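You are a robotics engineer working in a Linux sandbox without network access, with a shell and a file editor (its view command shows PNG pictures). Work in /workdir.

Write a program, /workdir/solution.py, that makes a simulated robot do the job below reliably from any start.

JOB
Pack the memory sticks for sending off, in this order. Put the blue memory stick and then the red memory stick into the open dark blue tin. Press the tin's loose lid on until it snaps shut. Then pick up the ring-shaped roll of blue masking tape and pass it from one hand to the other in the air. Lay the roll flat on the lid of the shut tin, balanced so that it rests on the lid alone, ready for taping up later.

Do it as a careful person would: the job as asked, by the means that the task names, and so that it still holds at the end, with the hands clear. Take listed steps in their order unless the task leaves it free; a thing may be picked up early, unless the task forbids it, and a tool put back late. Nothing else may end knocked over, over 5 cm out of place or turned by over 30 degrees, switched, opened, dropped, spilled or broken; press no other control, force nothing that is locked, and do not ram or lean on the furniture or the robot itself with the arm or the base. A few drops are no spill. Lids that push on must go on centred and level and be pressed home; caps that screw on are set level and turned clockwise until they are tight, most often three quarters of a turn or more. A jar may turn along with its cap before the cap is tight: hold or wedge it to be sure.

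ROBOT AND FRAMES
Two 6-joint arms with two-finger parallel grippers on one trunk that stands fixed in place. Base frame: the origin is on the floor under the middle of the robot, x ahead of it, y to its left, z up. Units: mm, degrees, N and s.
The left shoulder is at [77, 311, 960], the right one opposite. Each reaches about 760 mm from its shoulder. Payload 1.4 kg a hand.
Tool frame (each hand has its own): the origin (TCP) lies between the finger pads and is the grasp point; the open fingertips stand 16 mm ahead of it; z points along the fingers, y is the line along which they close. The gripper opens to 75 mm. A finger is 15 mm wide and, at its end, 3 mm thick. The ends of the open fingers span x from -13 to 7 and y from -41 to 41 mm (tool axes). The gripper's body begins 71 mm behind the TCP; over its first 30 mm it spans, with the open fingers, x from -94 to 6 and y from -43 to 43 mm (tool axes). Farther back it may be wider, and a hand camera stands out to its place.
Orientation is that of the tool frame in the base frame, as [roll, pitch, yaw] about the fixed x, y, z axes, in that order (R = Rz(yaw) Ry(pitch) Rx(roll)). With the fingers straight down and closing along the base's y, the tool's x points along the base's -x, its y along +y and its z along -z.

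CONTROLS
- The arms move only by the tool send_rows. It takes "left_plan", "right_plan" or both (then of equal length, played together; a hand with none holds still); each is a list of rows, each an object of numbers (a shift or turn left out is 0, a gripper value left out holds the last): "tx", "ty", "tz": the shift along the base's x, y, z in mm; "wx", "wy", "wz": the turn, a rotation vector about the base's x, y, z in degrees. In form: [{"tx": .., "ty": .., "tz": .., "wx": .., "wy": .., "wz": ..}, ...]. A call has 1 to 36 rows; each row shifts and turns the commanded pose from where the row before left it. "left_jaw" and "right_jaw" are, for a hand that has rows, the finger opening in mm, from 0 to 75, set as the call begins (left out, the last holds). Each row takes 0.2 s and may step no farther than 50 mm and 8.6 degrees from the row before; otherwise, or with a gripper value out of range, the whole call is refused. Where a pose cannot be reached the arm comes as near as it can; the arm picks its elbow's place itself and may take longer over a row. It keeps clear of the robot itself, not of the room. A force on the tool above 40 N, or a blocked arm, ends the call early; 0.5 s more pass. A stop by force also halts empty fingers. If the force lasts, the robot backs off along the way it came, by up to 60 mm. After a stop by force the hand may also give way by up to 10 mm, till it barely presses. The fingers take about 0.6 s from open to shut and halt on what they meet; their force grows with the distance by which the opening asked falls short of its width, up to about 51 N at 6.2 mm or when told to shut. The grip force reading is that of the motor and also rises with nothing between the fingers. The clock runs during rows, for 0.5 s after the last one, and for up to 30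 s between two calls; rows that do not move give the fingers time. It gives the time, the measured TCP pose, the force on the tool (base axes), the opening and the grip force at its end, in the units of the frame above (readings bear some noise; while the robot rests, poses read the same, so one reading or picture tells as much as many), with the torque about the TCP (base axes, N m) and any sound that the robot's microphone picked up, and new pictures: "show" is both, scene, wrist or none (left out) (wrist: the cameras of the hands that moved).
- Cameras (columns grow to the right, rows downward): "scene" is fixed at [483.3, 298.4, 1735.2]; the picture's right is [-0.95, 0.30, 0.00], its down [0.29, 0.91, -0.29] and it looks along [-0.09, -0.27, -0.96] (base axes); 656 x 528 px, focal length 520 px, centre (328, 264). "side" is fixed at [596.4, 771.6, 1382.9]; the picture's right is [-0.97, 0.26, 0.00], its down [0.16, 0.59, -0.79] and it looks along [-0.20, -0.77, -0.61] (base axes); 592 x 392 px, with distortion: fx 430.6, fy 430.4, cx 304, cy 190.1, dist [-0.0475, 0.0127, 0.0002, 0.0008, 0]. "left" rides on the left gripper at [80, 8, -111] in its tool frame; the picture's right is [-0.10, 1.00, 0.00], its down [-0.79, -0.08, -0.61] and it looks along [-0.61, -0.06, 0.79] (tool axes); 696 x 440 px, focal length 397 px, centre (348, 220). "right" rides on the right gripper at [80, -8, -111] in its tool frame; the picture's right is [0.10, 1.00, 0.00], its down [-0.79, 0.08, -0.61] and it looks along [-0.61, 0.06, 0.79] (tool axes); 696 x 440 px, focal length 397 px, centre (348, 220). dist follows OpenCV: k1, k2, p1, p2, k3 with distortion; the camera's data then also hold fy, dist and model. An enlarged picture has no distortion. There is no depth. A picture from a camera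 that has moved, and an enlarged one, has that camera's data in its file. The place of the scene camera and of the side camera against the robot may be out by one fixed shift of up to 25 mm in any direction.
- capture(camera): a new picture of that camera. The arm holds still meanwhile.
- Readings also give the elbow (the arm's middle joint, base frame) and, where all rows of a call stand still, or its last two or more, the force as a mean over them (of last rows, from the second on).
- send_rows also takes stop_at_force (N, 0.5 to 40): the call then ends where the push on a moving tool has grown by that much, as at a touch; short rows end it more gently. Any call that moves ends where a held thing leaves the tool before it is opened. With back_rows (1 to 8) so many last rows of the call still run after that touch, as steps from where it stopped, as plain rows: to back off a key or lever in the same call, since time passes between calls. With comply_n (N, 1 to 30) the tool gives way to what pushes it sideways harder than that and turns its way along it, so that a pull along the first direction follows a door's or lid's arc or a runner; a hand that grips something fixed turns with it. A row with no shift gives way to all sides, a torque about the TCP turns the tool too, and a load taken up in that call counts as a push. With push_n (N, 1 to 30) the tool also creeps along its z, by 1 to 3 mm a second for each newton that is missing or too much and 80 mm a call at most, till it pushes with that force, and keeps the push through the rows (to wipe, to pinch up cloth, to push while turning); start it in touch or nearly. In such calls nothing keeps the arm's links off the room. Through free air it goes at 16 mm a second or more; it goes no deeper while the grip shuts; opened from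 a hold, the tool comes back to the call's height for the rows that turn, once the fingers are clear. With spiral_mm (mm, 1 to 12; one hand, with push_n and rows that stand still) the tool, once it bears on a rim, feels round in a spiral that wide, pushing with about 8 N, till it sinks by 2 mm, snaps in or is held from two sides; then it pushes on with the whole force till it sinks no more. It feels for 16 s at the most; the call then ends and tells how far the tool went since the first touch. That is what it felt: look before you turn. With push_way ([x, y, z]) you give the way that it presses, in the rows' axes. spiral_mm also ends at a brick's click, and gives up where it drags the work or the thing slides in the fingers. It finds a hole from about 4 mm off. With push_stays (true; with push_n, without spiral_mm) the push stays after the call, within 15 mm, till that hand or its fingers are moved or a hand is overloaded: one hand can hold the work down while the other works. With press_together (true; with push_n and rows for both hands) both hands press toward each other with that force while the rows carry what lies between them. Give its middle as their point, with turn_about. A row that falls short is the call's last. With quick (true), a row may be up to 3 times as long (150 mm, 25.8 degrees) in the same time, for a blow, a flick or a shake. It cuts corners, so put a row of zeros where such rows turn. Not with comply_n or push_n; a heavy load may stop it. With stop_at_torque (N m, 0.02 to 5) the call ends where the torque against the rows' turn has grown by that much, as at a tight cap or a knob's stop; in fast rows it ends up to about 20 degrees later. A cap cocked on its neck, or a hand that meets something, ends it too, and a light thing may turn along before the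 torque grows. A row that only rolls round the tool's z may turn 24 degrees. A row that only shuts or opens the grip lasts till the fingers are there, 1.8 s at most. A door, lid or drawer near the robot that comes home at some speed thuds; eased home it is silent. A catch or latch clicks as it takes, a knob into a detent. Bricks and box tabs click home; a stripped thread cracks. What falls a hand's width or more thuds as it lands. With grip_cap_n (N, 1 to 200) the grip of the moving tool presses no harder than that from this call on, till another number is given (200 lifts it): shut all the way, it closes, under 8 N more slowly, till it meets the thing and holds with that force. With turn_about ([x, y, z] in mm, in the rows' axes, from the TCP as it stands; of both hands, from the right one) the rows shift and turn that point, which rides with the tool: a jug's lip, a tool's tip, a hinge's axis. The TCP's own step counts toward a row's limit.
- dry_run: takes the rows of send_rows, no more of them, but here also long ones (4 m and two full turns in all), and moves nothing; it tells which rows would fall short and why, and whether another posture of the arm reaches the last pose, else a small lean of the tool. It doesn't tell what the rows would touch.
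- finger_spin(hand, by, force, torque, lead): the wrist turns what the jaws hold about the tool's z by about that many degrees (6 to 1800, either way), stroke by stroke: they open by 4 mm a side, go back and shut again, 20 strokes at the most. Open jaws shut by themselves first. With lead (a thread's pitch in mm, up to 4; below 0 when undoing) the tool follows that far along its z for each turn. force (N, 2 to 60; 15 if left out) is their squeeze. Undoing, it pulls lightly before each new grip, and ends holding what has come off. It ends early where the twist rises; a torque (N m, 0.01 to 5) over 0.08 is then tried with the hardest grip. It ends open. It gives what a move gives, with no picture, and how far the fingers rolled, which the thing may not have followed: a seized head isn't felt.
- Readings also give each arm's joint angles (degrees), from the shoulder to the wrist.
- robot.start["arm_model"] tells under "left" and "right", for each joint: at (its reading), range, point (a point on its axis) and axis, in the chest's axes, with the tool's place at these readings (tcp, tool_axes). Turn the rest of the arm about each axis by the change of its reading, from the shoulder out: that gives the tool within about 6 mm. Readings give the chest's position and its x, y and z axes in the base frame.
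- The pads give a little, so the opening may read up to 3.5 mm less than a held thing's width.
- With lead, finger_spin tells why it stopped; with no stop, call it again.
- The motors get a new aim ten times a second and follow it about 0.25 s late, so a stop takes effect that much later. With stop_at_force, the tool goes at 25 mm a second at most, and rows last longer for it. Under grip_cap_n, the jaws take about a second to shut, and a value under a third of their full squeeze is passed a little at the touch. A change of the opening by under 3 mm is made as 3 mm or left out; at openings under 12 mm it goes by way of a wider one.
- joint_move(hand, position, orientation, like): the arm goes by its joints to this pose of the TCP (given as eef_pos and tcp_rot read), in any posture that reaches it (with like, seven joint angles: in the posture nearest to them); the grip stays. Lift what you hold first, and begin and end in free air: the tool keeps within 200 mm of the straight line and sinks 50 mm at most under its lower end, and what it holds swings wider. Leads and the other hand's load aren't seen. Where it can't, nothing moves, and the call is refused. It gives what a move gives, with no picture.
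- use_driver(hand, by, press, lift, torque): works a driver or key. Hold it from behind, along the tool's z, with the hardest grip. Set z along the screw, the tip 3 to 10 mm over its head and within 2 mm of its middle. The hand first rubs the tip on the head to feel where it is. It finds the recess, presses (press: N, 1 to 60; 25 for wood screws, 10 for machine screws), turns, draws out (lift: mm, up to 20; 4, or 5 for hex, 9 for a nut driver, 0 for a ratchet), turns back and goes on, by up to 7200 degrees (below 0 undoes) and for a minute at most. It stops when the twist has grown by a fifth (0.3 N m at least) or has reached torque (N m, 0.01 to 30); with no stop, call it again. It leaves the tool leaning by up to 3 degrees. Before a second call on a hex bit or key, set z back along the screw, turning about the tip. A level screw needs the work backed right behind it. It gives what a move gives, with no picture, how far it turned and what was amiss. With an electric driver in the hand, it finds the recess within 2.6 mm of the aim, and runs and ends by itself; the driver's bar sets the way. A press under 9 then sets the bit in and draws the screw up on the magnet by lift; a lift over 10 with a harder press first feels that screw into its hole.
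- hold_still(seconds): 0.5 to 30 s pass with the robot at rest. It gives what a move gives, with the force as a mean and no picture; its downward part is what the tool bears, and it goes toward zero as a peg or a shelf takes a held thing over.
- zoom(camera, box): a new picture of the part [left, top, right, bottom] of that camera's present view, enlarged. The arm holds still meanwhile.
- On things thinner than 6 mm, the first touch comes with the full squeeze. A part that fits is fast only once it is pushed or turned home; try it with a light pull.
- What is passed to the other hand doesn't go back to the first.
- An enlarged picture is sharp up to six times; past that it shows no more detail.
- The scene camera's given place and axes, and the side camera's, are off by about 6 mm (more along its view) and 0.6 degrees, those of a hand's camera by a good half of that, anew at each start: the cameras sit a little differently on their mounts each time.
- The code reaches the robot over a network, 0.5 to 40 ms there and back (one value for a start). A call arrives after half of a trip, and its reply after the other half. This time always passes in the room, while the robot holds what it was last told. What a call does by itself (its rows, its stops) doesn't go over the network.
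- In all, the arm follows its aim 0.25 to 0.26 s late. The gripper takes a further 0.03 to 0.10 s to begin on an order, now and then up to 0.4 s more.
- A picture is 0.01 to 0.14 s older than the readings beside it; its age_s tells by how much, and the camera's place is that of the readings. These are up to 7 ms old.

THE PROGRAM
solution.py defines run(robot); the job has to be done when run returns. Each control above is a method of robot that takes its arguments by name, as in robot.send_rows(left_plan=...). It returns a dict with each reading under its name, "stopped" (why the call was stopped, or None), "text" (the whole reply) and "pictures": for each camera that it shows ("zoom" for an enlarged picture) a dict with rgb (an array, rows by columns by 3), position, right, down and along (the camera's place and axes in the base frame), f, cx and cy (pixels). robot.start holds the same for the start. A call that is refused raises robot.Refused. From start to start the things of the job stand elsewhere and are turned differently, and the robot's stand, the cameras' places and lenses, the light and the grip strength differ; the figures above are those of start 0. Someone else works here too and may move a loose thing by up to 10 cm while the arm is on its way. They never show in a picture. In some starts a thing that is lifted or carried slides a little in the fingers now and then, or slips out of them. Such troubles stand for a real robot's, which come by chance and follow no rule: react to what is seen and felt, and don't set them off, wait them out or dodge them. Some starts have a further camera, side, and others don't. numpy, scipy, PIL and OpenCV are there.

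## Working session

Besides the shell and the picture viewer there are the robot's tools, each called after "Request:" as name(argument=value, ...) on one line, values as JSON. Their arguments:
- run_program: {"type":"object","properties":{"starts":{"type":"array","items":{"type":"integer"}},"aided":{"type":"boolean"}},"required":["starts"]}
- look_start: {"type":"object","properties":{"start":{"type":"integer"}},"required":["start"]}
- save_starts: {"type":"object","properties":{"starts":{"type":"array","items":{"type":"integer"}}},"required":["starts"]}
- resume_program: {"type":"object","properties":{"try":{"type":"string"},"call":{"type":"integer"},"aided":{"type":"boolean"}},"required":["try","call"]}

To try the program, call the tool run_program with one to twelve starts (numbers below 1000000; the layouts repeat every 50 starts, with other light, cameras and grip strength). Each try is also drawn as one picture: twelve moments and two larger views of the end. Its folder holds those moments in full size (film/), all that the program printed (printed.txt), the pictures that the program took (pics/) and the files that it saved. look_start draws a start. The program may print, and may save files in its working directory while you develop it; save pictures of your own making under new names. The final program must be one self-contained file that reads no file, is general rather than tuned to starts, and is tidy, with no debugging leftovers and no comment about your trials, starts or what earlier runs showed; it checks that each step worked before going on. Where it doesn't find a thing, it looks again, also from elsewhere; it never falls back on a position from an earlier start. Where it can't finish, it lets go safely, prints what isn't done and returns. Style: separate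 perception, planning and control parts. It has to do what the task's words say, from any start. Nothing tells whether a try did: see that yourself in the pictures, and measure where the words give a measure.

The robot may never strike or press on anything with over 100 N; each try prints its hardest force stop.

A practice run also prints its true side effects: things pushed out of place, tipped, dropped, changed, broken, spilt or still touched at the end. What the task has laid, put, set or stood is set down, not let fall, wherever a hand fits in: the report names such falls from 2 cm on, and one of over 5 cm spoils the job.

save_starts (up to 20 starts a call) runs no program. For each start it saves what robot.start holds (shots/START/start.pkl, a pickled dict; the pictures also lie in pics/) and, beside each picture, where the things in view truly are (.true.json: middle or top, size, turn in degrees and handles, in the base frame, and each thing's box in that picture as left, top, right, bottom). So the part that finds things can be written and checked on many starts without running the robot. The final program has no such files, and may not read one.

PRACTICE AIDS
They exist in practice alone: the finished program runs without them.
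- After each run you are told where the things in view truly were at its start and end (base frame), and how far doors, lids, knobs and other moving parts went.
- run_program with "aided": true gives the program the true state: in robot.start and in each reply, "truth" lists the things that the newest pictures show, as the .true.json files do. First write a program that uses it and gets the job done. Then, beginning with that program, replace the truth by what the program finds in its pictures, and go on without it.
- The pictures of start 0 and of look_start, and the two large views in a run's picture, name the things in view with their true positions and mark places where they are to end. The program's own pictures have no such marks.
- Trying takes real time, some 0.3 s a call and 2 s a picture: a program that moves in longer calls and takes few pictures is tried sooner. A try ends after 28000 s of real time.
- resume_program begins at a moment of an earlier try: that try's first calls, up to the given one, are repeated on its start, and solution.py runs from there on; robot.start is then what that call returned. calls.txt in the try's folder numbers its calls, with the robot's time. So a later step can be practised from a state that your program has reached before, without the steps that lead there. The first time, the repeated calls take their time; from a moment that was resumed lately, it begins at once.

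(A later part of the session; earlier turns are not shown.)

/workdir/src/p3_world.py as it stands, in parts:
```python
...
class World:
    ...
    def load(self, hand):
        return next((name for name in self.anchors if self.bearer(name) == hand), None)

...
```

```bash
cd /workdir && cat src/p0_head.py src/p3_world.py
```

```text
"""Pack two memory sticks into a tin, press its lid on and lay a roll of tape on the lid.

Units: mm, degrees, N.  Poses are 4 x 4 matrices in the base frame unless named otherwise.
Parts: geometry, perception, planning, control, and the job itself.
"""
import functools
import itertools
from dataclasses import dataclass, replace

import cv2
import numpy as np
from scipy.spatial.transform import Rotation

HANDS = ("left", "right")


class StepFailed(Exception):
    """A step did not work; the text says why."""


# ======================================================================================
# Geometry
# ======================================================================================

def turn(vector):
    """Rotation matrix of a rotation vector."""
    return cv2.Rodrigues(np.radians(np.asarray(vector, float)))[0]


def turn_vector(matrix):
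    axis = np.array([matrix[2, 1] - matrix[1, 2], matrix[0, 2] - matrix[2, 0], matrix[1, 0] - matrix[0, 1]]) / 2
    sine, cosine = np.linalg.norm(axis), (np.trace(matrix) - 1) / 2
    if cosine < -0.9:
        return Rotation.from_matrix(matrix).as_rotvec(degrees=True)
    return axis * np.degrees(np.arctan2(sine, cosine)) / max(sine, 1e-12)


def pose(position=(0, 0, 0), rotation=None):
    result = np.eye(4)
    result[:3, 3] = position
    if rotation is not None:
        result[:3, :3] = rotation
    return result


def flat_pose(x, y, z, yaw):
    return pose((x, y, z), turn((0, 0, yaw)))


def inverse(frame):
    return pose(-frame[:3, :3].T @ frame[:3, 3], frame[:3, :3].T)


def carry(frame, points):
    return np.asarray(points, float) @ frame[:3, :3].T + frame[:3, 3]


def nudged(frame, change):
    """The frame shifted by change[:3] and turned about its own origin by change[3:]."""
    return pose(frame[:3, 3] + change[:3], turn(change[3:]) @ frame[:3, :3])


def shifted(frame, shift):
    return pose(frame[:3, 3] + shift, frame[:3, :3])


def raised(frame, height):
    return shifted(frame, (0, 0, height))


def difference(goal, frame):
    """The change that nudges frame onto goal."""
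    return np.r_[goal[:3, 3] - frame[:3, 3], turn_vector(goal[:3, :3] @ frame[:3, :3].T)]


def yaw_of(frame):
    return np.degrees(np.arctan2(frame[1, 0], frame[0, 0]))


def tilt_of(frame):
    return np.degrees(np.arccos(min(1.0, abs(frame[2, 2]))))


def wrap(angle, period=360):
    return (angle + period / 2) % period - period / 2


def length(vector):
    return float(np.linalg.norm(vector))


def box(xs, ys, zs):
    return np.array(list(itertools.product(xs, ys, zs)), float)


def outside_by(x, y, size_x, size_y, radius):
    """Signed distance to a rounded rectangle."""
    dx, dy = np.abs(x) - size_x / 2 + radius, np.abs(y) - size_y / 2 + radius
    return np.hypot(np.maximum(dx, 0), np.maximum(dy, 0)) + np.minimum(np.maximum(dx, dy), 0) - radius


def rounded_loop(size_x, size_y, radius, z, spacing=2.0):
    """Points and outward normals round a rounded rectangle (a circle if radius is half the size)."""
    points, normals = [], []
    half = np.array([size_x, size_y]) / 2 - radius
    corners = half * np.array([(1, 1), (-1, 1), (-1, -1), (1, -1)])
    for k, corner in enumerate(corners):
        count = max(2, round(radius * np.pi / 2 / spacing))
        for angle in np.pi / 2 * (k + (np.arange(count) + 0.5) / count):
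            normals.append((np.cos(angle), np.sin(angle)))
            points.append(corner + radius * np.array(normals[-1]))
        side = np.round([np.cos(np.pi / 2 * (k + 1)), np.sin(np.pi / 2 * (k + 1))])
        edge = corners[(k + 1) % 4] - corner
        count = round(length(edge) / spacing)
        for part in (np.arange(count) + 0.5) / max(count, 1):
            normals.append(side)
            points.append(corner + radius * side + part * edge)
    column = np.ones((len(points), 1))
    return np.hstack([points, z * column]), np.hstack([normals, 0 * column])


def rounded_solid(size_x, size_y, radius, levels, spacing=2.0):
    """Surface points of an upright solid; levels are (inset, z)."""
    return np.vstack([rounded_loop(size_x - 2 * inset, size_y - 2 * inset,
                                   max(radius - inset, 0.1), z, spacing)[0] for inset, z in levels])


class Kinematics:
    """Closed-form model of one arm, with its link sizes taken from the robot's own description."""

    MOVING = [0, 1, 3, 4, 5, 6]

    def __init__(self, model, chest):
        points = np.array(model["point"]) + chest
        axes = np.array(model["axis"])
        upper, fore = points[3] - points[1], points[4] - points[3]
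        wrist = points[5] + axes[5] * ((points[4] - points[5]) @ axes[5])
        self.base = np.array([*points[0][:2], 0.0])
        self.sign = np.sign(axes[0][2])
        self.shoulder = np.array([length(points[1][:2] - points[0][:2]), 0, points[1][2]])
        self.links = length(upper), length(fore), length(wrist - points[4])
        self.crook = model["at"][3] - np.degrees(np.arccos(upper @ fore / length(upper) / length(fore)))
        self.wrist = np.array(model["tool_axes"]) @ (wrist - chest - model["tcp"])
        self.limits = np.array(model["range"])[self.MOVING]

    def forward(self, joints):
        heading = turn((0, 0, self.sign * joints[0]))
        pitch = joints[1] + joints[2] + joints[3]
        slopes = np.radians([joints[1], joints[1] + joints[2] - self.crook, pitch])
        wrist = self.shoulder + [np.sin(slopes) @ self.links, 0, np.cos(slopes) @ self.links]
        rotation = (heading @ turn((0, pitch, 0)) @ turn((self.sign * (joints[4] - 90), 0, 0))
                    @ turn((0, 0, self.sign * joints[5])))
        return pose(self.base + heading @ wrist - rotation @ self.wrist, rotation)

    def joints_for(self, tool):
        """Joint angles for a tool pose, or None where it is too far away."""
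        upper, fore, link = self.links
        wrist = carry(tool, self.wrist) - self.base
        heading = np.degrees(np.arctan2(wrist[1], wrist[0]))
        local = turn((0, 0, -heading)) @ tool[:3, :3]
        pitch = np.arctan2(local[0, 2], local[2, 2]) % (2 * np.pi)
        swing = np.degrees(np.arcsin(np.clip(-local[1, 2], -1, 1)))
        roll = np.degrees(np.arctan2(local[1, 0], local[1, 1]))
        out = np.hypot(wrist[0], wrist[1]) - self.shoulder[0] - link * np.sin(pitch)
        up = wrist[2] - self.shoulder[2] - link * np.cos(pitch)
        cosine = (out ** 2 + up ** 2 - upper ** 2 - fore ** 2) / (2 * upper * fore)
        if abs(cosine) > 1:
            return None
        bend = np.arccos(cosine)
        lift = np.degrees(np.arctan2(out, up) - np.arctan2(fore * np.sin(bend), upper + fore * cosine))
        elbow = np.degrees(bend) + self.crook
        return np.array([self.sign * heading, lift, elbow, np.degrees(pitch) - lift - elbow,
                         90 + self.sign * swing, self.sign * roll])

    def room(self, joints):
        """Degrees left to the nearest joint limit or to a straight elbow."""
        return min((joints - self.limits[:, 0]).min(), (self.limits[:, 1] - joints).min(),
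                   (joints[2] - self.crook - 6) / 2)

    def slack(self, tool):
        joints = self.joints_for(tool)
        return -99.0 if joints is None else self.room(joints)


# ======================================================================================
# Perception: measuring things exactly
# ======================================================================================

# Spreads of a thing's pose (x, y, z and the turns about them).
ROUGH = np.array([40, 40, 0.1, 0.1, 0.1, 30])       # flat, but otherwise hardly known
NUDGED = np.array([2, 2, 0, 0, 0, 2.5])             # it may have been touched
LOOSE = np.array([2, 2, 2, 3, 3, 3])                # between the fingers, or not surely flat
SLIPPED = np.array([6, 0.5, 6, 2, 12, 2])           # it may have slid between the fingers


@dataclass
class Fit:
    """A thing's pose in a camera's frame, and what its lines in the picture tell about that pose."""
    view: np.ndarray
    information: np.ndarray
    gradient: np.ndarray
    count: int              # points of its lines that were found where they belong
    support: float          # their share of those that should show


def thing_lines(picture, name, view):
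    shape = SHAPES[name]
    lines = [(*picture.line_in_view(line, view), line.kind, line.colour or shape.colour, line.spread)
             for line in shape.lines]
    if shape.outline:
        lines.append((*picture.silhouette(shape.body, view), "border", shape.colour, 0.15))
    return lines


def finger_lines(picture, opening, view):
    lines = []
    for side in (-1, 1):
        points, across = picture.silhouette(finger_end(side, opening), view, 2.0)
        lines.append((points[points[:, 2] > -2], across[points[:, 2] > -2], "border", "black", 0.05))
    return lines


def weigh_matches(picture, view, matches, scale):
    """Robust normal equations for a nudge of view; each line may lie a little off as a whole."""
    information, gradient, count = np.zeros((6, 6)), np.zeros(6), 0
    for points, across, targets, spread in matches:
        seen = carry(view, points)
        misses = ((targets - picture.project(seen)) * across).sum(1)
        zoom = picture.focal[0] / seen[:, 2:]
        push = zoom * np.c_[across, -(across * seen[:, :2]).sum(1) / seen[:, 2]]
        slopes = np.c_[push, np.radians(np.cross(seen - view[:3, 3], push)), np.ones(len(seen))]
        weights = 1 / (1 + (misses / scale) ** 2) ** 2 / max(1, len(seen) / 40) / (0.3 + spread) ** 2
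        normal, pull = slopes.T @ (weights[:, None] * slopes), slopes.T @ (weights * misses)
        firmness = normal[6, 6] + 1 / ((spread * zoom.mean()) ** 2 + 0.15 ** 2)
        information += normal[:6, :6] - np.outer(normal[:6, 6], normal[:6, 6]) / firmness
        gradient += pull[:6] - normal[:6, 6] * pull[6] / firmness
        count += int((np.abs(misses - pull[6] / firmness) < 1 + spread * zoom.mean()).sum())
    return information, gradient, count


def fit_lines(picture, lines_at, hidden, start, expected, covariance, reach):
    """Moves a model from start till its lines lie on those in the picture."""
    view, firmness = start, np.linalg.inv(covariance + 1e-4 * np.eye(6))
    for reach in np.geomspace(max(reach, 3), 2.5, 5):
        matches, due = [], 0
        for points, across, kind, colour, spread in lines_at(view):
            pixels = picture.project(carry(view, points))
            shown = picture.shows(pixels, hidden)
            if shown.sum() >= 5:
                targets, found = picture.seek(pixels[shown], across[shown], reach, kind, colour)
                due += shown.sum()
                if found.any():
                    matches.append((points[shown][found], across[shown][found], targets[found], spread))
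        for scale in reach * np.array([1, 0.7, 0.5, 0.4]):
            information, gradient, _ = weigh_matches(picture, view, matches, scale)
            view = nudged(view, np.linalg.solve(information + firmness,
                                                gradient + firmness @ difference(expected, view)))
    information, gradient, count = weigh_matches(picture, view, matches, 1.0)
    return Fit(view, information, gradient, count, count / max(due, 1))


class World:
    """A Kalman filter over where the things lie and how far the arms' readings and the cameras are out."""

    JOINTS = np.array([1.0, 1.5, 2.5, 3.0, 1.5, 2.5])       # error of the joint readings
    DRIFT = np.array([0.12, 0.12, 0.15, 0.4, 0.3, 0.4])     # its change from one posture to another
    WOBBLE = np.array([1.4, 1.4, 1.4, 0.4, 0.4, 0.4])       # error of the tool that changes as it moves
    HAND_MOUNT = np.array([4, 4, 4, 0.4, 0.4, 0.4])         # error of a camera's given place
    FIXED_MOUNT = np.array([18, 18, 18, 0.7, 0.7, 0.7])

    def __init__(self, start):
        chest = np.array(start["chest position"])
        self.kinematics = {hand: Kinematics(start["arm_model"][hand], chest) for hand in HANDS}
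        self.fixed_cameras = [camera for camera in ("scene", "side") if camera in start["pictures"]]
        spreads = {"desk": [5.0], **{name: ROUGH for name in SHAPES}}
        spreads.update({(camera, "mount"): self.FIXED_MOUNT for camera in self.fixed_cameras})
        for hand in HANDS:
            spreads.update({(hand, "joints"): self.JOINTS, (hand, "wobble"): self.WOBBLE,
                            (hand, "mount"): self.HAND_MOUNT})
        ends = np.cumsum([len(spread) for spread in spreads.values()])
        self.part = {key: slice(end - len(spreads[key]), end) for key, end in zip(spreads, ends)}
        self.state = np.zeros(ends[-1])
        self.covariance = np.diag(np.concatenate(list(spreads.values())) ** 2)
        self.anchors = {}       # for each thing: what bears it (the desk, a hand, the tin) and its pose there
        self.readings, self.joints, self.openings, self.elbows = {}, {}, {}, {}
        self.note(start)
        self.measured_at = dict(self.joints)
        self.mounts = {camera: Picture(start["pictures"][camera]).pose for camera in (*HANDS, *self.fixed_cameras)}
        for hand in HANDS:
            self.mounts[hand] = inverse(self.readings[hand]) @ self.mounts[hand]
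            self._bound_errors(hand)

    def _bound_errors(self, hand):
        """The joints' errors largely cancel at the fingertips, which lie within millimetres of their reading."""
        arm = self.kinematics[hand]
        joints = arm.joints_for(tool_pose(arm.base + (420, 0, NOMINAL_DESK_Z), 0, 15))
        near = Fit(arm.forward(joints), np.diag([1, 1, 1, 0, 0, 0]) / 4.0 ** 2, np.zeros(6), 0, 1.0)
        self.absorb(lambda state: arm.forward(joints + self.joint_errors(hand, state)), near)

    def note(self, reply):
        for hand in HANDS:
            rotation = Rotation.from_euler("xyz", reply[f"{hand}_tcp_rot"], degrees=True).as_matrix()
            self.joints[hand] = np.array(reply[f"{hand}_joint angles"])[Kinematics.MOVING]
            self.note_reading(hand, pose(reply[f"{hand}_eef_pos"], rotation))
            self.openings[hand] = reply[f"{hand}_opening"]
            self.elbows[hand] = np.array(reply[f"{hand}_elbow"])

    def note_reading(self, hand, reading):
        self.readings[hand] = reading
        joints = self.kinematics[hand].joints_for(reading)
        if joints is not None:
            self.joints[hand] = joints

    def _value(self, key, state=None):
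        return (self.state if state is None else state)[self.part[key]]

    def desk(self, state=None):
        return NOMINAL_DESK_Z + self._value("desk", state)[0]

    def joint_errors(self, hand, state=None):
        return self._value((hand, "joints"), state)

    def tool(self, hand, state=None):
        frame = self.kinematics[hand].forward(self.joints[hand] + self.joint_errors(hand, state))
        return nudged(frame, self._value((hand, "wobble"), state))

    def joints_for(self, hand, tool):
        """The joint readings at which the tool truly has this pose; None if it is too far away."""
        joints = self.kinematics[hand].joints_for(nudged(tool, -self._value((hand, "wobble"))))
        return None if joints is None else joints - self.joint_errors(hand)

    def slack(self, hand, tool):
        joints = self.joints_for(hand, tool)
        return -99.0 if joints is None else self.kinematics[hand].room(joints)

    def wrist_as_read(self, hand, tool):
        """Where the robot takes a wrist to be when the tool truly has this pose."""
        arm = self.kinematics[hand]
        return carry(arm.forward(self.joints_for(hand, tool)), arm.wrist)

    def mount(self, camera, state=None):
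        return nudged(self.mounts[camera], self._value((camera, "mount"), state))

    def camera(self, camera, state=None):
        mount = self.mount(camera, state)
        return self.tool(camera, state) @ mount if camera in HANDS else mount

    def frame(self, name, state=None):
        """The pose of the desk's top, of a hand or of a thing."""
        if name == "desk":
            return pose((0, 0, self.desk(state)))
        if name in HANDS:
            return self.tool(name, state)
        if name not in self.anchors:
            raise StepFailed(f"the {name} has been lost track of")
        return self.frame(self.bearer(name), state) @ self.on_bearer(name, state)

    def bearer(self, name):
        return self.anchors[name][0] if name in self.anchors else None

    def on_bearer(self, name, state=None):
        return nudged(self.anchors[name][1], self._value(name, state))

    def moves_with(self, name, other):
        return name == other or name in self.anchors and self.moves_with(self.bearer(name), other)

    def load(self, hand):
        return next((name for name in self.anchors if self.bearer(name) == hand), None)

    def put(self, name, frame, bearer, spread):
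        """Begins anew with a thing at this pose."""
        self.anchors[name] = bearer, inverse(self.frame(bearer)) @ frame
        part = self.part[name]
        self.state[part] = self.covariance[part, :] = self.covariance[:, part] = 0
        self.loosen(name, spread)

    def forget(self, name):
        for other in [other for other in self.anchors if self.bearer(other) == name]:
            self.forget(other)
        self.anchors.pop(name, None)

    def loosen(self, key, spread):
        self.covariance[self.part[key], self.part[key]] += np.diag(np.square(spread))

    def allow_for_motion(self):
        """What was learned about an arm fades as its posture changes."""
        for hand in HANDS:
            way = np.abs(self.joints[hand] - self.measured_at[hand]).max()
            if way > 0.2:
                kept, part = 0.93 * np.exp(-way / 25), self.part[hand, "wobble"]
                self.state[part] *= kept
                self.covariance[part, :] *= kept
                self.covariance[:, part] *= kept
                self.loosen((hand, "wobble"), self.WOBBLE * np.sqrt(1 - kept ** 2))
                self.loosen((hand, "joints"), self.DRIFT * np.sqrt(min(way, 90) / 60))
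                self.measured_at[hand] = self.joints[hand]

    def view_of(self, name, camera):
        return lambda state: inverse(self.camera(camera, state)) @ self.frame(name, state)

    @staticmethod
    def _slopes(view_at, state):
        view = view_at(state)
        return np.array([difference(view_at(state + 0.01 * unit), view) / 0.01 for unit in np.eye(len(state))]).T

    def expect(self, view_at):
        """The pose that view_at gives for the present state, and its covariance."""
        slopes = self._slopes(view_at, self.state)
        return view_at(self.state), slopes @ self.covariance @ slopes.T

    @staticmethod
    def surprise(fit, view, covariance):
        """By how many standard deviations a fit departs from an expected pose."""
        information = fit.information + 1e-4 * np.eye(6)
        pull = fit.gradient - fit.information @ difference(view, fit.view)
        return np.sqrt(abs(pull @ np.linalg.solve(information + information @ covariance @ information, pull)))

    def absorb(self, view_at, fit):
        state = self.state
        for _ in range(2):
            slopes = self._slopes(view_at, state)
            miss = difference(view_at(state), fit.view) + slopes @ (self.state - state)
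            spread = self.covariance @ slopes.T
            gain = spread @ np.linalg.inv(np.eye(6) + fit.information @ slopes @ spread)
            state = self.state + gain @ (fit.gradient - fit.information @ miss)
        covariance = self.covariance - gain @ fit.information @ spread.T
        self.state, self.covariance = state, (covariance + covariance.T) / 2
```

```bash
cd /workdir && ls runs | tail -15 && cat exp/dev2.py exp/e34.py && cat o.sh lg.py
```

```text
030_start38
030_start39
031_start34
032_start1014
032_start10923
032_start11024
032_start12125
032_start2115
032_start3216
032_start4317
032_start5418
032_start6519
032_start7620
032_start8721
032_start9822


import pickle, sys, time, traceback
np.set_printoptions(precision=1,suppress=True,linewidth=170)
class Spy:
    def __init__(s,robot):
        s.r=robot; s.start=robot.start; s.Refused=robot.Refused; s.log=[dict(robot.start,call='start')]; s.truth={}; s.n=0; s.see(robot.start); s.clock=0
    def see(s,rep):
        for t in rep.get('truth') or []:
            k={'tin':'tin','tin lid':'lid','masking tape':'roll'}.get(t['name'])
            if k: s.truth[k]=t
        st=[t for t in rep.get('truth') or [] if t['name']=='memory stick']
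        if st: s.truth['sticks']=st
    def __getattr__(s,name):
        f=getattr(s.r,name)
        def g(**kw):
            rep=f(**kw); s.n+=1; s.log.append({k:v for k,v in dict(rep,call=name,args=kw).items() if k!='pictures'}); s.see(rep); s.clock=rep.get('clock',s.clock)
            if 'pictures' in rep and rep['pictures']: s.last_pictures=rep['pictures']
            extra=[l for l in rep['text'].split('\n') if not l.startswith(('left_','right_','clock','chest','left joints','right joints'))] if name!='capture' and name!='zoom' else []
            if extra: print('   #',s.n,' / '.join(extra)[:400])
            return rep
        return g
def desc(F): return f"{F[:3,3]} yaw {yaw_of(F):.1f} tilt {tilt_of(F):.1f}"
SPY=None
def patch(cls,name):
    def deco(f):
        old=getattr(cls,name); setattr(cls,name,lambda self,*a,**k:f(old,self,*a,**k))
    return deco
def truth_of(name,F):
    T=SPY.truth; ts=T.get('sticks',[]) if 'stick' in name else [T[name.replace('shut tin','lid')]] if name.replace('shut tin','lid') in T else []
    if not ts: return ''
    c=carry(F,(0,0,18.5 if name=='shut tin' else SHAPES[name].size[2]/2)); t=min(ts,key=lambda t:length(c-t['centre']))
    return f" ERR {c-t['centre']} {wrap(yaw_of(F)-t['yaw']-(90 if 'stick' in name else 0),180) if name!='roll' else 0:.0f}"
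def _shows(self, name):
    points = carry(self.world.view_of(name, self.camera)(None), SHAPES[name].body)
    return (self.picture.shows(self.picture.project(points), self.hidden(name)) & (points[:, 2] > 30)).mean()
View.shows=_shows
@patch(View,'fit')
def _(old,self,*a,**k):
    f=old(self,*a,**k); self.fits=getattr(self,'fits',[])+[f]; return f
@patch(View,'measure')
def _(old,self,name,radius=0):
    W=self.world; self.fits=[]; v0=W.view_of(name,self.camera)(None); sh=self.shows(name)
    snap=pickle.dumps({k:v for k,v in W.__dict__.items() if k!='kinematics'})
    ok=old(self,name,radius); d=difference(W.view_of(name,self.camera)(None),v0)
    pickle.dump((snap,self.camera,SPY.last_pictures,name,radius),open(f'm{SPY.n:03d}_{name.replace(" ","_")}.pkl','wb'))
    print(f"    {SPY.n} {self.camera[0]} {name}@{W.bearer(name)} {'ok' if ok else 'NO'} sh{sh:.1f}",' '.join(f'{f.support:.2f}/{f.count}' for f in self.fits),f"d{length(d[:3]):.1f}/{length(d[3:]):.1f}",desc(W.frame(name) if W.bearer(name)=='desk' else W.on_bearer(name)),truth_of(name,W.frame(name)))
    return ok
@patch(View,'measure_fingers')
def _(old,self):
    ok=old(self)
    if not ok: print('    ',SPY.n,'fingers NO')
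    return ok
@patch(Eyes,'find')
def _(old,self,name,view,guesses=()):
    ok=old(self,name,view,guesses); print('  find',SPY.n,view.camera,name,desc(self.world.frame(name)) if ok else 'NO',self.world.bearer(name)); return ok
@patch(Planner,'next_transfer')
def _(old,self,names):
    t=old(self,names)
    if t is None: return t
    print(f"PLAN #{SPY.n} t={SPY.clock:.0f} {t.hand} {t.name} -> {t.bearer} {desc(t.goal) if t.bearer else ''} pitch {t.grip.pitch} open {t.grip.opening} merit {t.merit:.0f}",t.then.grip.pitch if t.then else ''); return t
@patch(Worker,'come_down')
def _(old,self,arm,goal,name,*a):
    ok=None
    try: ok=old(self,arm,goal,name,*a); return ok
    finally:
        T=SPY.truth; tr=np.subtract(T['lid']['centre'],T['tin']['centre']) if self.world.load(arm.hand)=='lid' and 'lid' in T and 'tin' in T else ''
        try: print('  down',SPY.n,ok,difference(goal(),arm.tool),'F',arm.reply[arm.hand+'_contact_force'],tr)
        except KeyError: pass
@patch(Planner,'meeting')
def _(old,self,*a):
    g,lean=old(self,*a); print('  meeting',g[:3,3],lean); return g,lean
@patch(Arm,'set_jaw')
def _(old,self,opening,**k):
    old(self,opening,**k); print('  jaw',SPY.n,self.hand,opening,'->',self.opening,'grip',self.reply[self.hand+'_gripper_force'],'F',self.reply[self.hand+'_contact_force'])
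@patch(Arm,'push_down')
def _(old,self,force):
    ok=old(self,force); T=SPY.truth; print('  push',SPY.n,force,self.tool[:3,3],'F',self.reply[self.hand+'_contact_force'],*[(T[k]['centre'],T[k]['foot_top_z'][0]) for k in ('tin','lid') if k in T]); return ok
@patch(Job,'check')
def _(old,self,name):
    print('FINISH',SPY.n,name); old(self,name)
def run(robot):
    global SPY
    real=sys.stdout; sys.stdout=open('out.txt','w'); SPY=Spy(robot); t0=time.time()
    try: main(SPY)
    except Exception: traceback.print_exc(file=sys.stdout)
    finally:
        pickle.dump(SPY.log,open('log.pkl','wb')); print('END calls',SPY.n,'clock',SPY.clock,'real',round(time.time()-t0)); sys.stdout.flush()
        print(''.join(l[:150] for l in open('out.txt') if l.startswith(('Trouble','Not done','END','Traceback'))),file=real)
def main(robot): Job(robot).run()

@patch(Worker,'aim')
def _(old,self,plan):
    try: return old(self,plan)
    except StepFailed:
        P,W=self.planner,self.world
        if plan.bearer in W.anchors and W.load(plan.hand):
            h=P.as_held(plan); L=P.layout(); base=L[plan.bearer]
            for g in GOALS[plan.name]:
                tool=base@g@h.grip.tool; e=P.ease(h.hand,tool)
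                if e>-5: print('   WHY',round(yaw_of(g)),'ease',round(e,1),'room',round(clearance(carry(tool,gripper_points(release_opening(h.name,h.grip))),L),1),round(clearance(carry(base@g,SHAPES[h.name].body),without(L,plan.bearer,*STICKS)),1),{k:round(clearance(carry(base@g,SHAPES[h.name].body),{k:v}),1) for k,v in L.items()})
        raise
#!/bin/bash
# o.sh run pattern before after : context of a pattern in the dev log
grep -v "fingers NO" runs/$1/out.txt | sed -E 's/( [01]\.[0-9]{2}\/[0-9]+){3}(( [01]\.[0-9]{2}\/[0-9]+)+)/&/; s/([01]\.[0-9]{2})\/[0-9]+ ([01]\.)/\1 \2/g; s/([01]\.[0-9]{2})\/[0-9]+ ([01]\.)/\1 \2/g; s/  +/ /g' | cut -c1-170 | grep -B${3:-8} -A${4:-0} -E "${2:-Trouble}"
import pickle,sys,numpy as np
np.set_printoptions(precision=1,suppress=True,linewidth=200)
L=pickle.load(open(f'runs/{sys.argv[1]}/log.pkl','rb')); a,b=int(sys.argv[2]),int(sys.argv[3]); h=sys.argv[4] if len(sys.argv)>4 else 'right'
want=sys.argv[5].split(',') if len(sys.argv)>5 else ['tin','tin lid']
for i in range(a,min(b+1,len(L))):
    r=L[i]; s=f"{i} {r['call'][:4]}"
    if h+'_eef_pos' in r: s+=f" t{r['clock']} {np.array(r[h+'_eef_pos'])} F{np.array(r[h+'_contact_force'])} o{r[h+'_opening']} g{r[h+'_gripper_force']} {r.get('heard') or ''} {r['stopped'] or ''}"
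    for t in r.get('truth') or []:
        if t['name'] in want: s+=f" | {t['name'][-5:]} {np.array(t['centre']).astype(int)} y{t['yaw']:.0f} t{t['tilt']} {t['foot_top_z']}"
    print(s)
```

```bash
cd /workdir && ./o.sh 032_start6519 "Trouble" 12 3 | head -120; echo ----; python3 - <<'E'
import pickle,numpy as np
np.set_printoptions(precision=1,suppress=True,linewidth=200)
L=pickle.load(open('runs/032_start6519/log.pkl','rb'))
for i,r in enumerate(L):
    if 'out of reach' in r.get('text',''):
        print(i,r['text'][:900])
E
```

```text
 find 3 scene roll [442.1 329.1 749.7] yaw 0.7 tilt 0.0 desk
 find 4 scene lid [ 438.6 -173. 750.1] yaw 0.1 tilt 0.0 desk
 find 5 scene tin [335.3 24.5 750.1] yaw 13.4 tilt 0.0 desk
 find 7 scene blue stick [428. 103.2 750.1] yaw 90.2 tilt 0.0 desk
 find 8 scene red stick [ 438.6 -254.7 750.1] yaw 90.1 tilt 0.0 desk
 11 l tin@desk ok sh1.0 0.65 0.64 1.00/99 d24.2/0.9 [354.2 28. 748.4] yaw 13.4 tilt 0.0 ERR [-1.8 9. -1.1] 0
PLAN #11 t=15 left blue stick -> tin [ 0. 12. 4.] yaw 0.0 tilt 0.0 pitch 17 open 72 merit 28 
 13 l blue stick@desk ok sh1.0 0.99/72 d1.7/1.7 [451.2 103.1 748.8] yaw 89.9 tilt 0.0 ERR [ 1.2 5.1 -1.2] -0
 16 l blue stick@desk NO sh1.0 0.00 0.00 0.00 0.00 0.00 0.00 0.00/0 d0.0/0.0 [451.1 103.1 748.8] yaw 89.9 tilt 0.0 ERR [11.1 88.1 -1.2] 2
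 down 16 False [ 2.8 -4.9 -16.6 -0.3 0. 0.4] F [1.7, 0.8, 1.2] 
Trouble: the blue stick is not under the hand.
PLAN #18 t=29 left blue stick -> tin [ 0. 12. 4.] yaw 0.0 tilt 0.0 pitch 17 open 72 merit 28 
 20 l blue stick@desk NO sh1.0 0.00 0.00 0.00 0.00 0.00 0.00 0.00 0.00 0.00 0.00 0.00/0 d0.0/0.0 [451.2 103.1 748.8] yaw 89.9 tilt 0.0 ERR [11.2 88.1 -1.2] 2
Trouble: the blue stick is not where it was.
 find 27 scene blue stick NO None
 find 31 side blue stick NO None
 find 34 left blue stick [437.8 14.4 748.6] yaw 87.9 tilt 0.0 desk
--
 WHY 15 ease 49.8 room 6.2 99.0 {'shut tin': np.float64(3.7)}
 WHY 30 ease 49.5 room 6.2 99.0 {'shut tin': np.float64(3.7)}
 WHY 45 ease 47.9 room 6.2 99.0 {'shut tin': np.float64(3.8)}
 WHY 60 ease 45.2 room 6.2 99.0 {'shut tin': np.float64(3.7)}
 WHY 75 ease 41.4 room 6.2 99.0 {'shut tin': np.float64(3.7)}
 WHY 90 ease 36.6 room 6.2 99.0 {'shut tin': np.float64(3.7)}
 WHY 105 ease 30.9 room 6.2 99.0 {'shut tin': np.float64(3.7)}
 WHY 120 ease 24.1 room 6.2 99.0 {'shut tin': np.float64(3.7)}
 WHY 135 ease 13.9 room 6.2 99.0 {'shut tin': np.float64(3.8)}
 WHY -45 ease 13.2 room 6.2 99.0 {'shut tin': np.float64(3.8)}
 WHY -30 ease 33.9 room 6.2 99.0 {'shut tin': np.float64(3.7)}
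 WHY -15 ease 45.9 room 6.2 99.0 {'shut tin': np.float64(3.7)}
Trouble: the right arm was stopped: out of reach.
 134 r roll@right ok sh0.8 0.17 0.96 0.41/117 d2.2/4.2 [ 9.8 45.7 20.7] yaw 164.5 tilt 32.6 ERR [ 8.5 1.4 -0.7] 0
 137 r roll@right ok sh0.8 0.21 0.98 0.97/261 d2.9/4.5 [ 8.4 45.8 23.3] yaw 165.4 tilt 28.1 ERR [10.2 1.2 0.4] 0
 140 r roll@right ok sh0.8 0.97/261 d0.0/0.2 [ 8.4 45.8 23.3] yaw 165.2 tilt 28.1 ERR [11. 0.6 0.6] 0
 143 r roll@right ok sh0.8 0.98/263 d0.0/0.1 [ 8.4 45.8 23.3] yaw 165.2 tilt 28.1 ERR [10.7 1. -0.1] 0
 down 144 True [-2.6 -3.1 -4.2 0.6 1.2 -0.3] F [-1.8, -5.8, 1.4] 
 jaw 145 right 46 -> 45.8 grip 0.1 F [-0.5, -0.4, 1.4]
PLAN #148 t=266 right roll -> shut tin [ 0. 0. 20.] yaw 0.0 tilt 0.0 pitch 28 open 46 merit 28 
 151 r roll@desk ok sh0.7 1.00/241 d3.5/0.7 [393.3 187.4 746.1] yaw -0.2 tilt 0.0 ERR [ 9.3 1.4 -3.4] 0
 154 r roll@desk ok sh0.8 1.00/235 d1.1/0.9 [393.2 187.3 746.3] yaw -1.2 tilt 0.0 ERR [ 9.2 1.3 -3.2] 0
 157 r roll@desk ok sh0.8 1.00/246 d0.5/0.1 [393.2 187.3 746.3] yaw -1.2 tilt 0.0 ERR [ 9.2 1.3 -3.2] 0
 160 r roll@desk ok sh0.8 1.00/237 d0.2/0.1 [393.2 187.3 746.3] yaw -1.1 tilt 0.0 ERR [ 9.2 1.3 -3.2] 0
 down 161 None [-5. -6.8 -6.8 -1.5 1.3 0. ] F [-3.7, -6.6, 1.3] 
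Trouble: the right hand met something on its way down.
PLAN #163 t=299 right roll -> shut tin [ 0. 0. 20.] yaw 15.0 tilt 0.0 pitch 28 open 46 merit 28 
 166 r roll@desk ok sh0.7 1.00/235 d0.6/0.1 [393.2 187.3 746.4] yaw -1.1 tilt 0.0 ERR [ 9.2 1.3 -3.1] 0
 169 r roll@desk ok sh0.8 1.00/235 d0.8/0.2 [393.1 187.2 746.5] yaw -1.3 tilt 0.0 ERR [ 9.1 1.2 -3. ] 0
 172 r roll@desk ok sh0.8 1.00/239 d0.3/0.3 [393.1 187.2 746.5] yaw -1.5 tilt 0.0 ERR [ 9.1 1.2 -3. ] 0
 175 r roll@desk ok sh0.8 1.00/238 d0.3/0.1 [393.1 187.2 746.5] yaw -1.6 tilt 0.0 ERR [ 9.1 1.2 -3. ] 0
 down 176 None [-2.8 -6.6 -6.6 -1.3 1.3 -0.3] F [-0.8, -4.8, 1.0] 
Trouble: the right hand met something on its way down.
PLAN #178 t=332 right roll -> shut tin [ 0. 0. 20.] yaw 15.0 tilt 0.0 pitch 28 open 46 merit 28 
 181 r roll@desk ok sh0.7 1.00/239 d0.9/0.1 [393.1 187.2 746.5] yaw -1.6 tilt 0.0 ERR [ 9.1 1.2 -3. ] 0
 184 r roll@desk ok sh0.8 1.00/246 d1.0/0.3 [393. 187.1 746.6] yaw -1.5 tilt 0.0 ERR [ 9. 1.1 -2.9] 0
 187 r roll@desk ok sh0.8 1.00/242 d0.5/0.2 [393.1 187.1 746.7] yaw -1.4 tilt 0.0 ERR [ 9.1 1.1 -2.8] 0
 190 r roll@desk ok sh0.8 1.00/239 d1.0/0.2 [393.1 187.1 746.7] yaw -1.4 tilt 0.0 ERR [ 9.1 1.1 -2.8] 0
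 down 191 None [-5.1 -6.7 -7. -1.3 1.6 -0.3] F [-0.8, -2.3, 0.7] 
Trouble: the right hand met something on its way down.
PLAN #193 t=365 right roll -> shut tin [ 0. 0. 20.] yaw 15.0 tilt 0.0 pitch 28 open 46 merit 28 
 196 r roll@desk ok sh0.7 1.00/236 d0.9/0.1 [393.1 187.1 746.7] yaw -1.4 tilt 0.0 ERR [ 9.1 1.1 -2.8] 0
 199 r roll@desk ok sh0.8 1.00/243 d0.7/0.2 [393. 187.1 746.8] yaw -1.3 tilt 0.0 ERR [ 9. 1.1 -2.7] 0
 202 r roll@desk ok sh0.8 1.00/242 d0.3/0.2 [393. 187.1 746.8] yaw -1.3 tilt 0.0 ERR [ 9. 1.1 -2.7] 0
 205 r roll@desk ok sh0.8 1.00/243 d0.2/0.2 [393.1 187.1 746.8] yaw -1.2 tilt 0.0 ERR [ 9.1 1.1 -2.7] 0
 down 206 None [-4.9 -6.8 -6.8 -1.4 1.6 -0.2] F [-3.4, -5.1, 0.9] 
Trouble: the right hand met something on its way down.
PLAN #208 t=398 right roll -> shut tin [ 0. 0. 20.] yaw 15.0 tilt 0.0 pitch 28 open 46 merit 28 
 211 r roll@desk ok sh0.7 1.00/237 d0.3/0.1 [393.1 187.1 746.8] yaw -1.2 tilt 0.0 ERR [ 9.1 1.1 -2.7] 0
 214 r roll@desk ok sh0.8 1.00/242 d0.3/0.2 [393.1 187.1 746.9] yaw -1.2 tilt 0.0 ERR [ 9.1 1.1 -2.6] 0
 217 r roll@desk ok sh0.8 1.00/242 d0.3/0.2 [393.1 187.1 747. ] yaw -1.3 tilt 0.0 ERR [ 9.1 1.1 -2.5] 0
 220 r roll@desk ok sh0.8 1.00/249 d0.3/0.1 [393.1 187.1 747. ] yaw -1.2 tilt 0.0 ERR [ 9.1 1.1 -2.5] 0
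 down 221 None [-5.5 -8.3 -5.9 -1.5 1.5 -0.4] F [-3.9, -6.3, 0.9] 
Trouble: the right hand met something on its way down.
PLAN #223 t=430 right roll -> shut tin [ 0. 0. 20.] yaw 15.0 tilt 0.0 pitch 28 open 46 merit 28 
 226 r roll@desk ok sh0.7 1.00/236 d0.4/0.1 [393.1 187.2 747. ] yaw -1.2 tilt 0.0 ERR [ 9.1 1.2 -2.5] 0
 229 r roll@desk ok sh0.8 1.00/239 d0.4/0.2 [393.1 187.1 747.1] yaw -1.3 tilt 0.0 ERR [ 9.1 1.1 -2.4] 0
 232 r roll@desk ok sh0.8 1.00/238 d0.3/0.1 [393.1 187.1 747.1] yaw -1.3 tilt 0.0 ERR [ 9.1 1.1 -2.4] 0
 235 r roll@desk ok sh0.8 1.00/244 d0.2/0.1 [393.1 187.1 747.1] yaw -1.3 tilt 0.0 ERR [ 9.1 1.1 -2.4] 0
 down 236 None [-5.3 -5.9 -5.1 -1.1 1.5 -0.2] F [-3.5, -6.6, 0.5] 
Trouble: the right hand met something on its way down.
PLAN #238 t=463 right roll -> shut tin [ 0. 0. 20.] yaw 15.0 tilt 0.0 pitch 28 open 46 merit 28 
 241 r roll@desk ok sh0.7 1.00/239 d0.6/0.1 [393.1 187.2 747.2] yaw -1.3 tilt 0.0 ERR [ 9.1 1.2 -2.3] 0
 244 r roll@desk ok sh0.8 1.00/238 d0.7/0.1 [393. 187.1 747.2] yaw -1.4 tilt 0.0 ERR [ 9. 1.1 -2.3] 0
 247 r roll@desk ok sh0.8 1.00/237 d0.6/0.2 [393. 187.1 747.2] yaw -1.4 tilt 0.0 ERR [ 9. 1.1 -2.3] 0
 250 r roll@desk ok sh0.8 1.00/242 d0.6/0.1 [393. 187.1 747.2] yaw -1.4 tilt 0.0 ERR [ 9. 1.1 -2.3] 0
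 down 251 None [-4.9 -7.9 -9.5 -1.7 1.6 -0.5] F [0.6, -0.4, 1.3] 
Trouble: the right hand met something on its way down.
PLAN #253 t=495 right roll -> shut tin [ 0. 0. 20.] yaw 15.0 tilt 0.0 pitch 28 open 46 merit 28 
 256 r roll@desk ok sh0.8 1.00/238 d1.1/0.1 [393.1 187.2 747.3] yaw -1.4 tilt 0.0 ERR [ 9.1 1.2 -2.2] 0
 259 r roll@desk ok sh0.8 1.00/246 d0.7/0.1 [393.1 187.2 747.4] yaw -1.5 tilt 0.0 ERR [ 9.1 1.2 -2.1] 0
 262 r roll@desk ok sh0.8 1.00/235 d0.5/0.1 [393.1 187.2 747.3] yaw -1.5 tilt 0.0 ERR [ 9.1 1.2 -2.2] 0
 265 r roll@desk ok sh0.8 1.00/246 d0.1/0.1 [393.1 187.2 747.4] yaw -1.5 tilt 0.0 ERR [ 9.1 1.2 -2.1] 0
 down 266 None [-5. -6.1 -6. -1.2 1.6 -0.1] F [-2.3, -5.7, 0.7] 
Trouble: the right hand met something on its way down.
Not done: passing the roll over and laying it on the lid.
END calls 268 clock 528.0 real 1182
----
132 clock: 236.9
left_eef_pos: [234.9, 457.0, 964.1]
left_tcp_rot: [178.5, -2.9, -139.2]
left_contact_force: [3.2, 1.3, 1.0]
left_moment: [0.01, -0.03, 0.05]
left_opening: 59.9
left_gripper_force: 0.0
left_joint angles: [-40.8, 4.3, 0.0, 104.4, 74.2, 91.5, 0.0]
left_elbow: [89.9, 326.0, 1223.0]
right_eef_pos: [278.7, 43.4, 809.5]
right_tcp_rot: [179.9, 34.6, -139.4]
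right_contact_force: [0.6, -1.3, -2.0]
right_moment: [0.03, -0.05, 0.04]
right_opening: 16.2
right_gripper_force: 32.0
right_joint angles: [60.2, 23.3, 0.0, 122.6, 1.1, 100.9, 16.3]
right_elbow: [122.0, -192.0, 1202.0]
right hand out of reach, approached as far as the arm can: row 11 (row 11: the arm would meet the robot's body; short by 6.0 mm and 1.0 degrees)
right joints allow a turn about the tool's z of: [0.0, -80.0]
chest position: [-0.0, -0.2, 960.0]
chest axes: [[1.0, 0.0, 0.0], [0.0, 1.0, 0.0], [0.0, 0.0, 1.0]]
```

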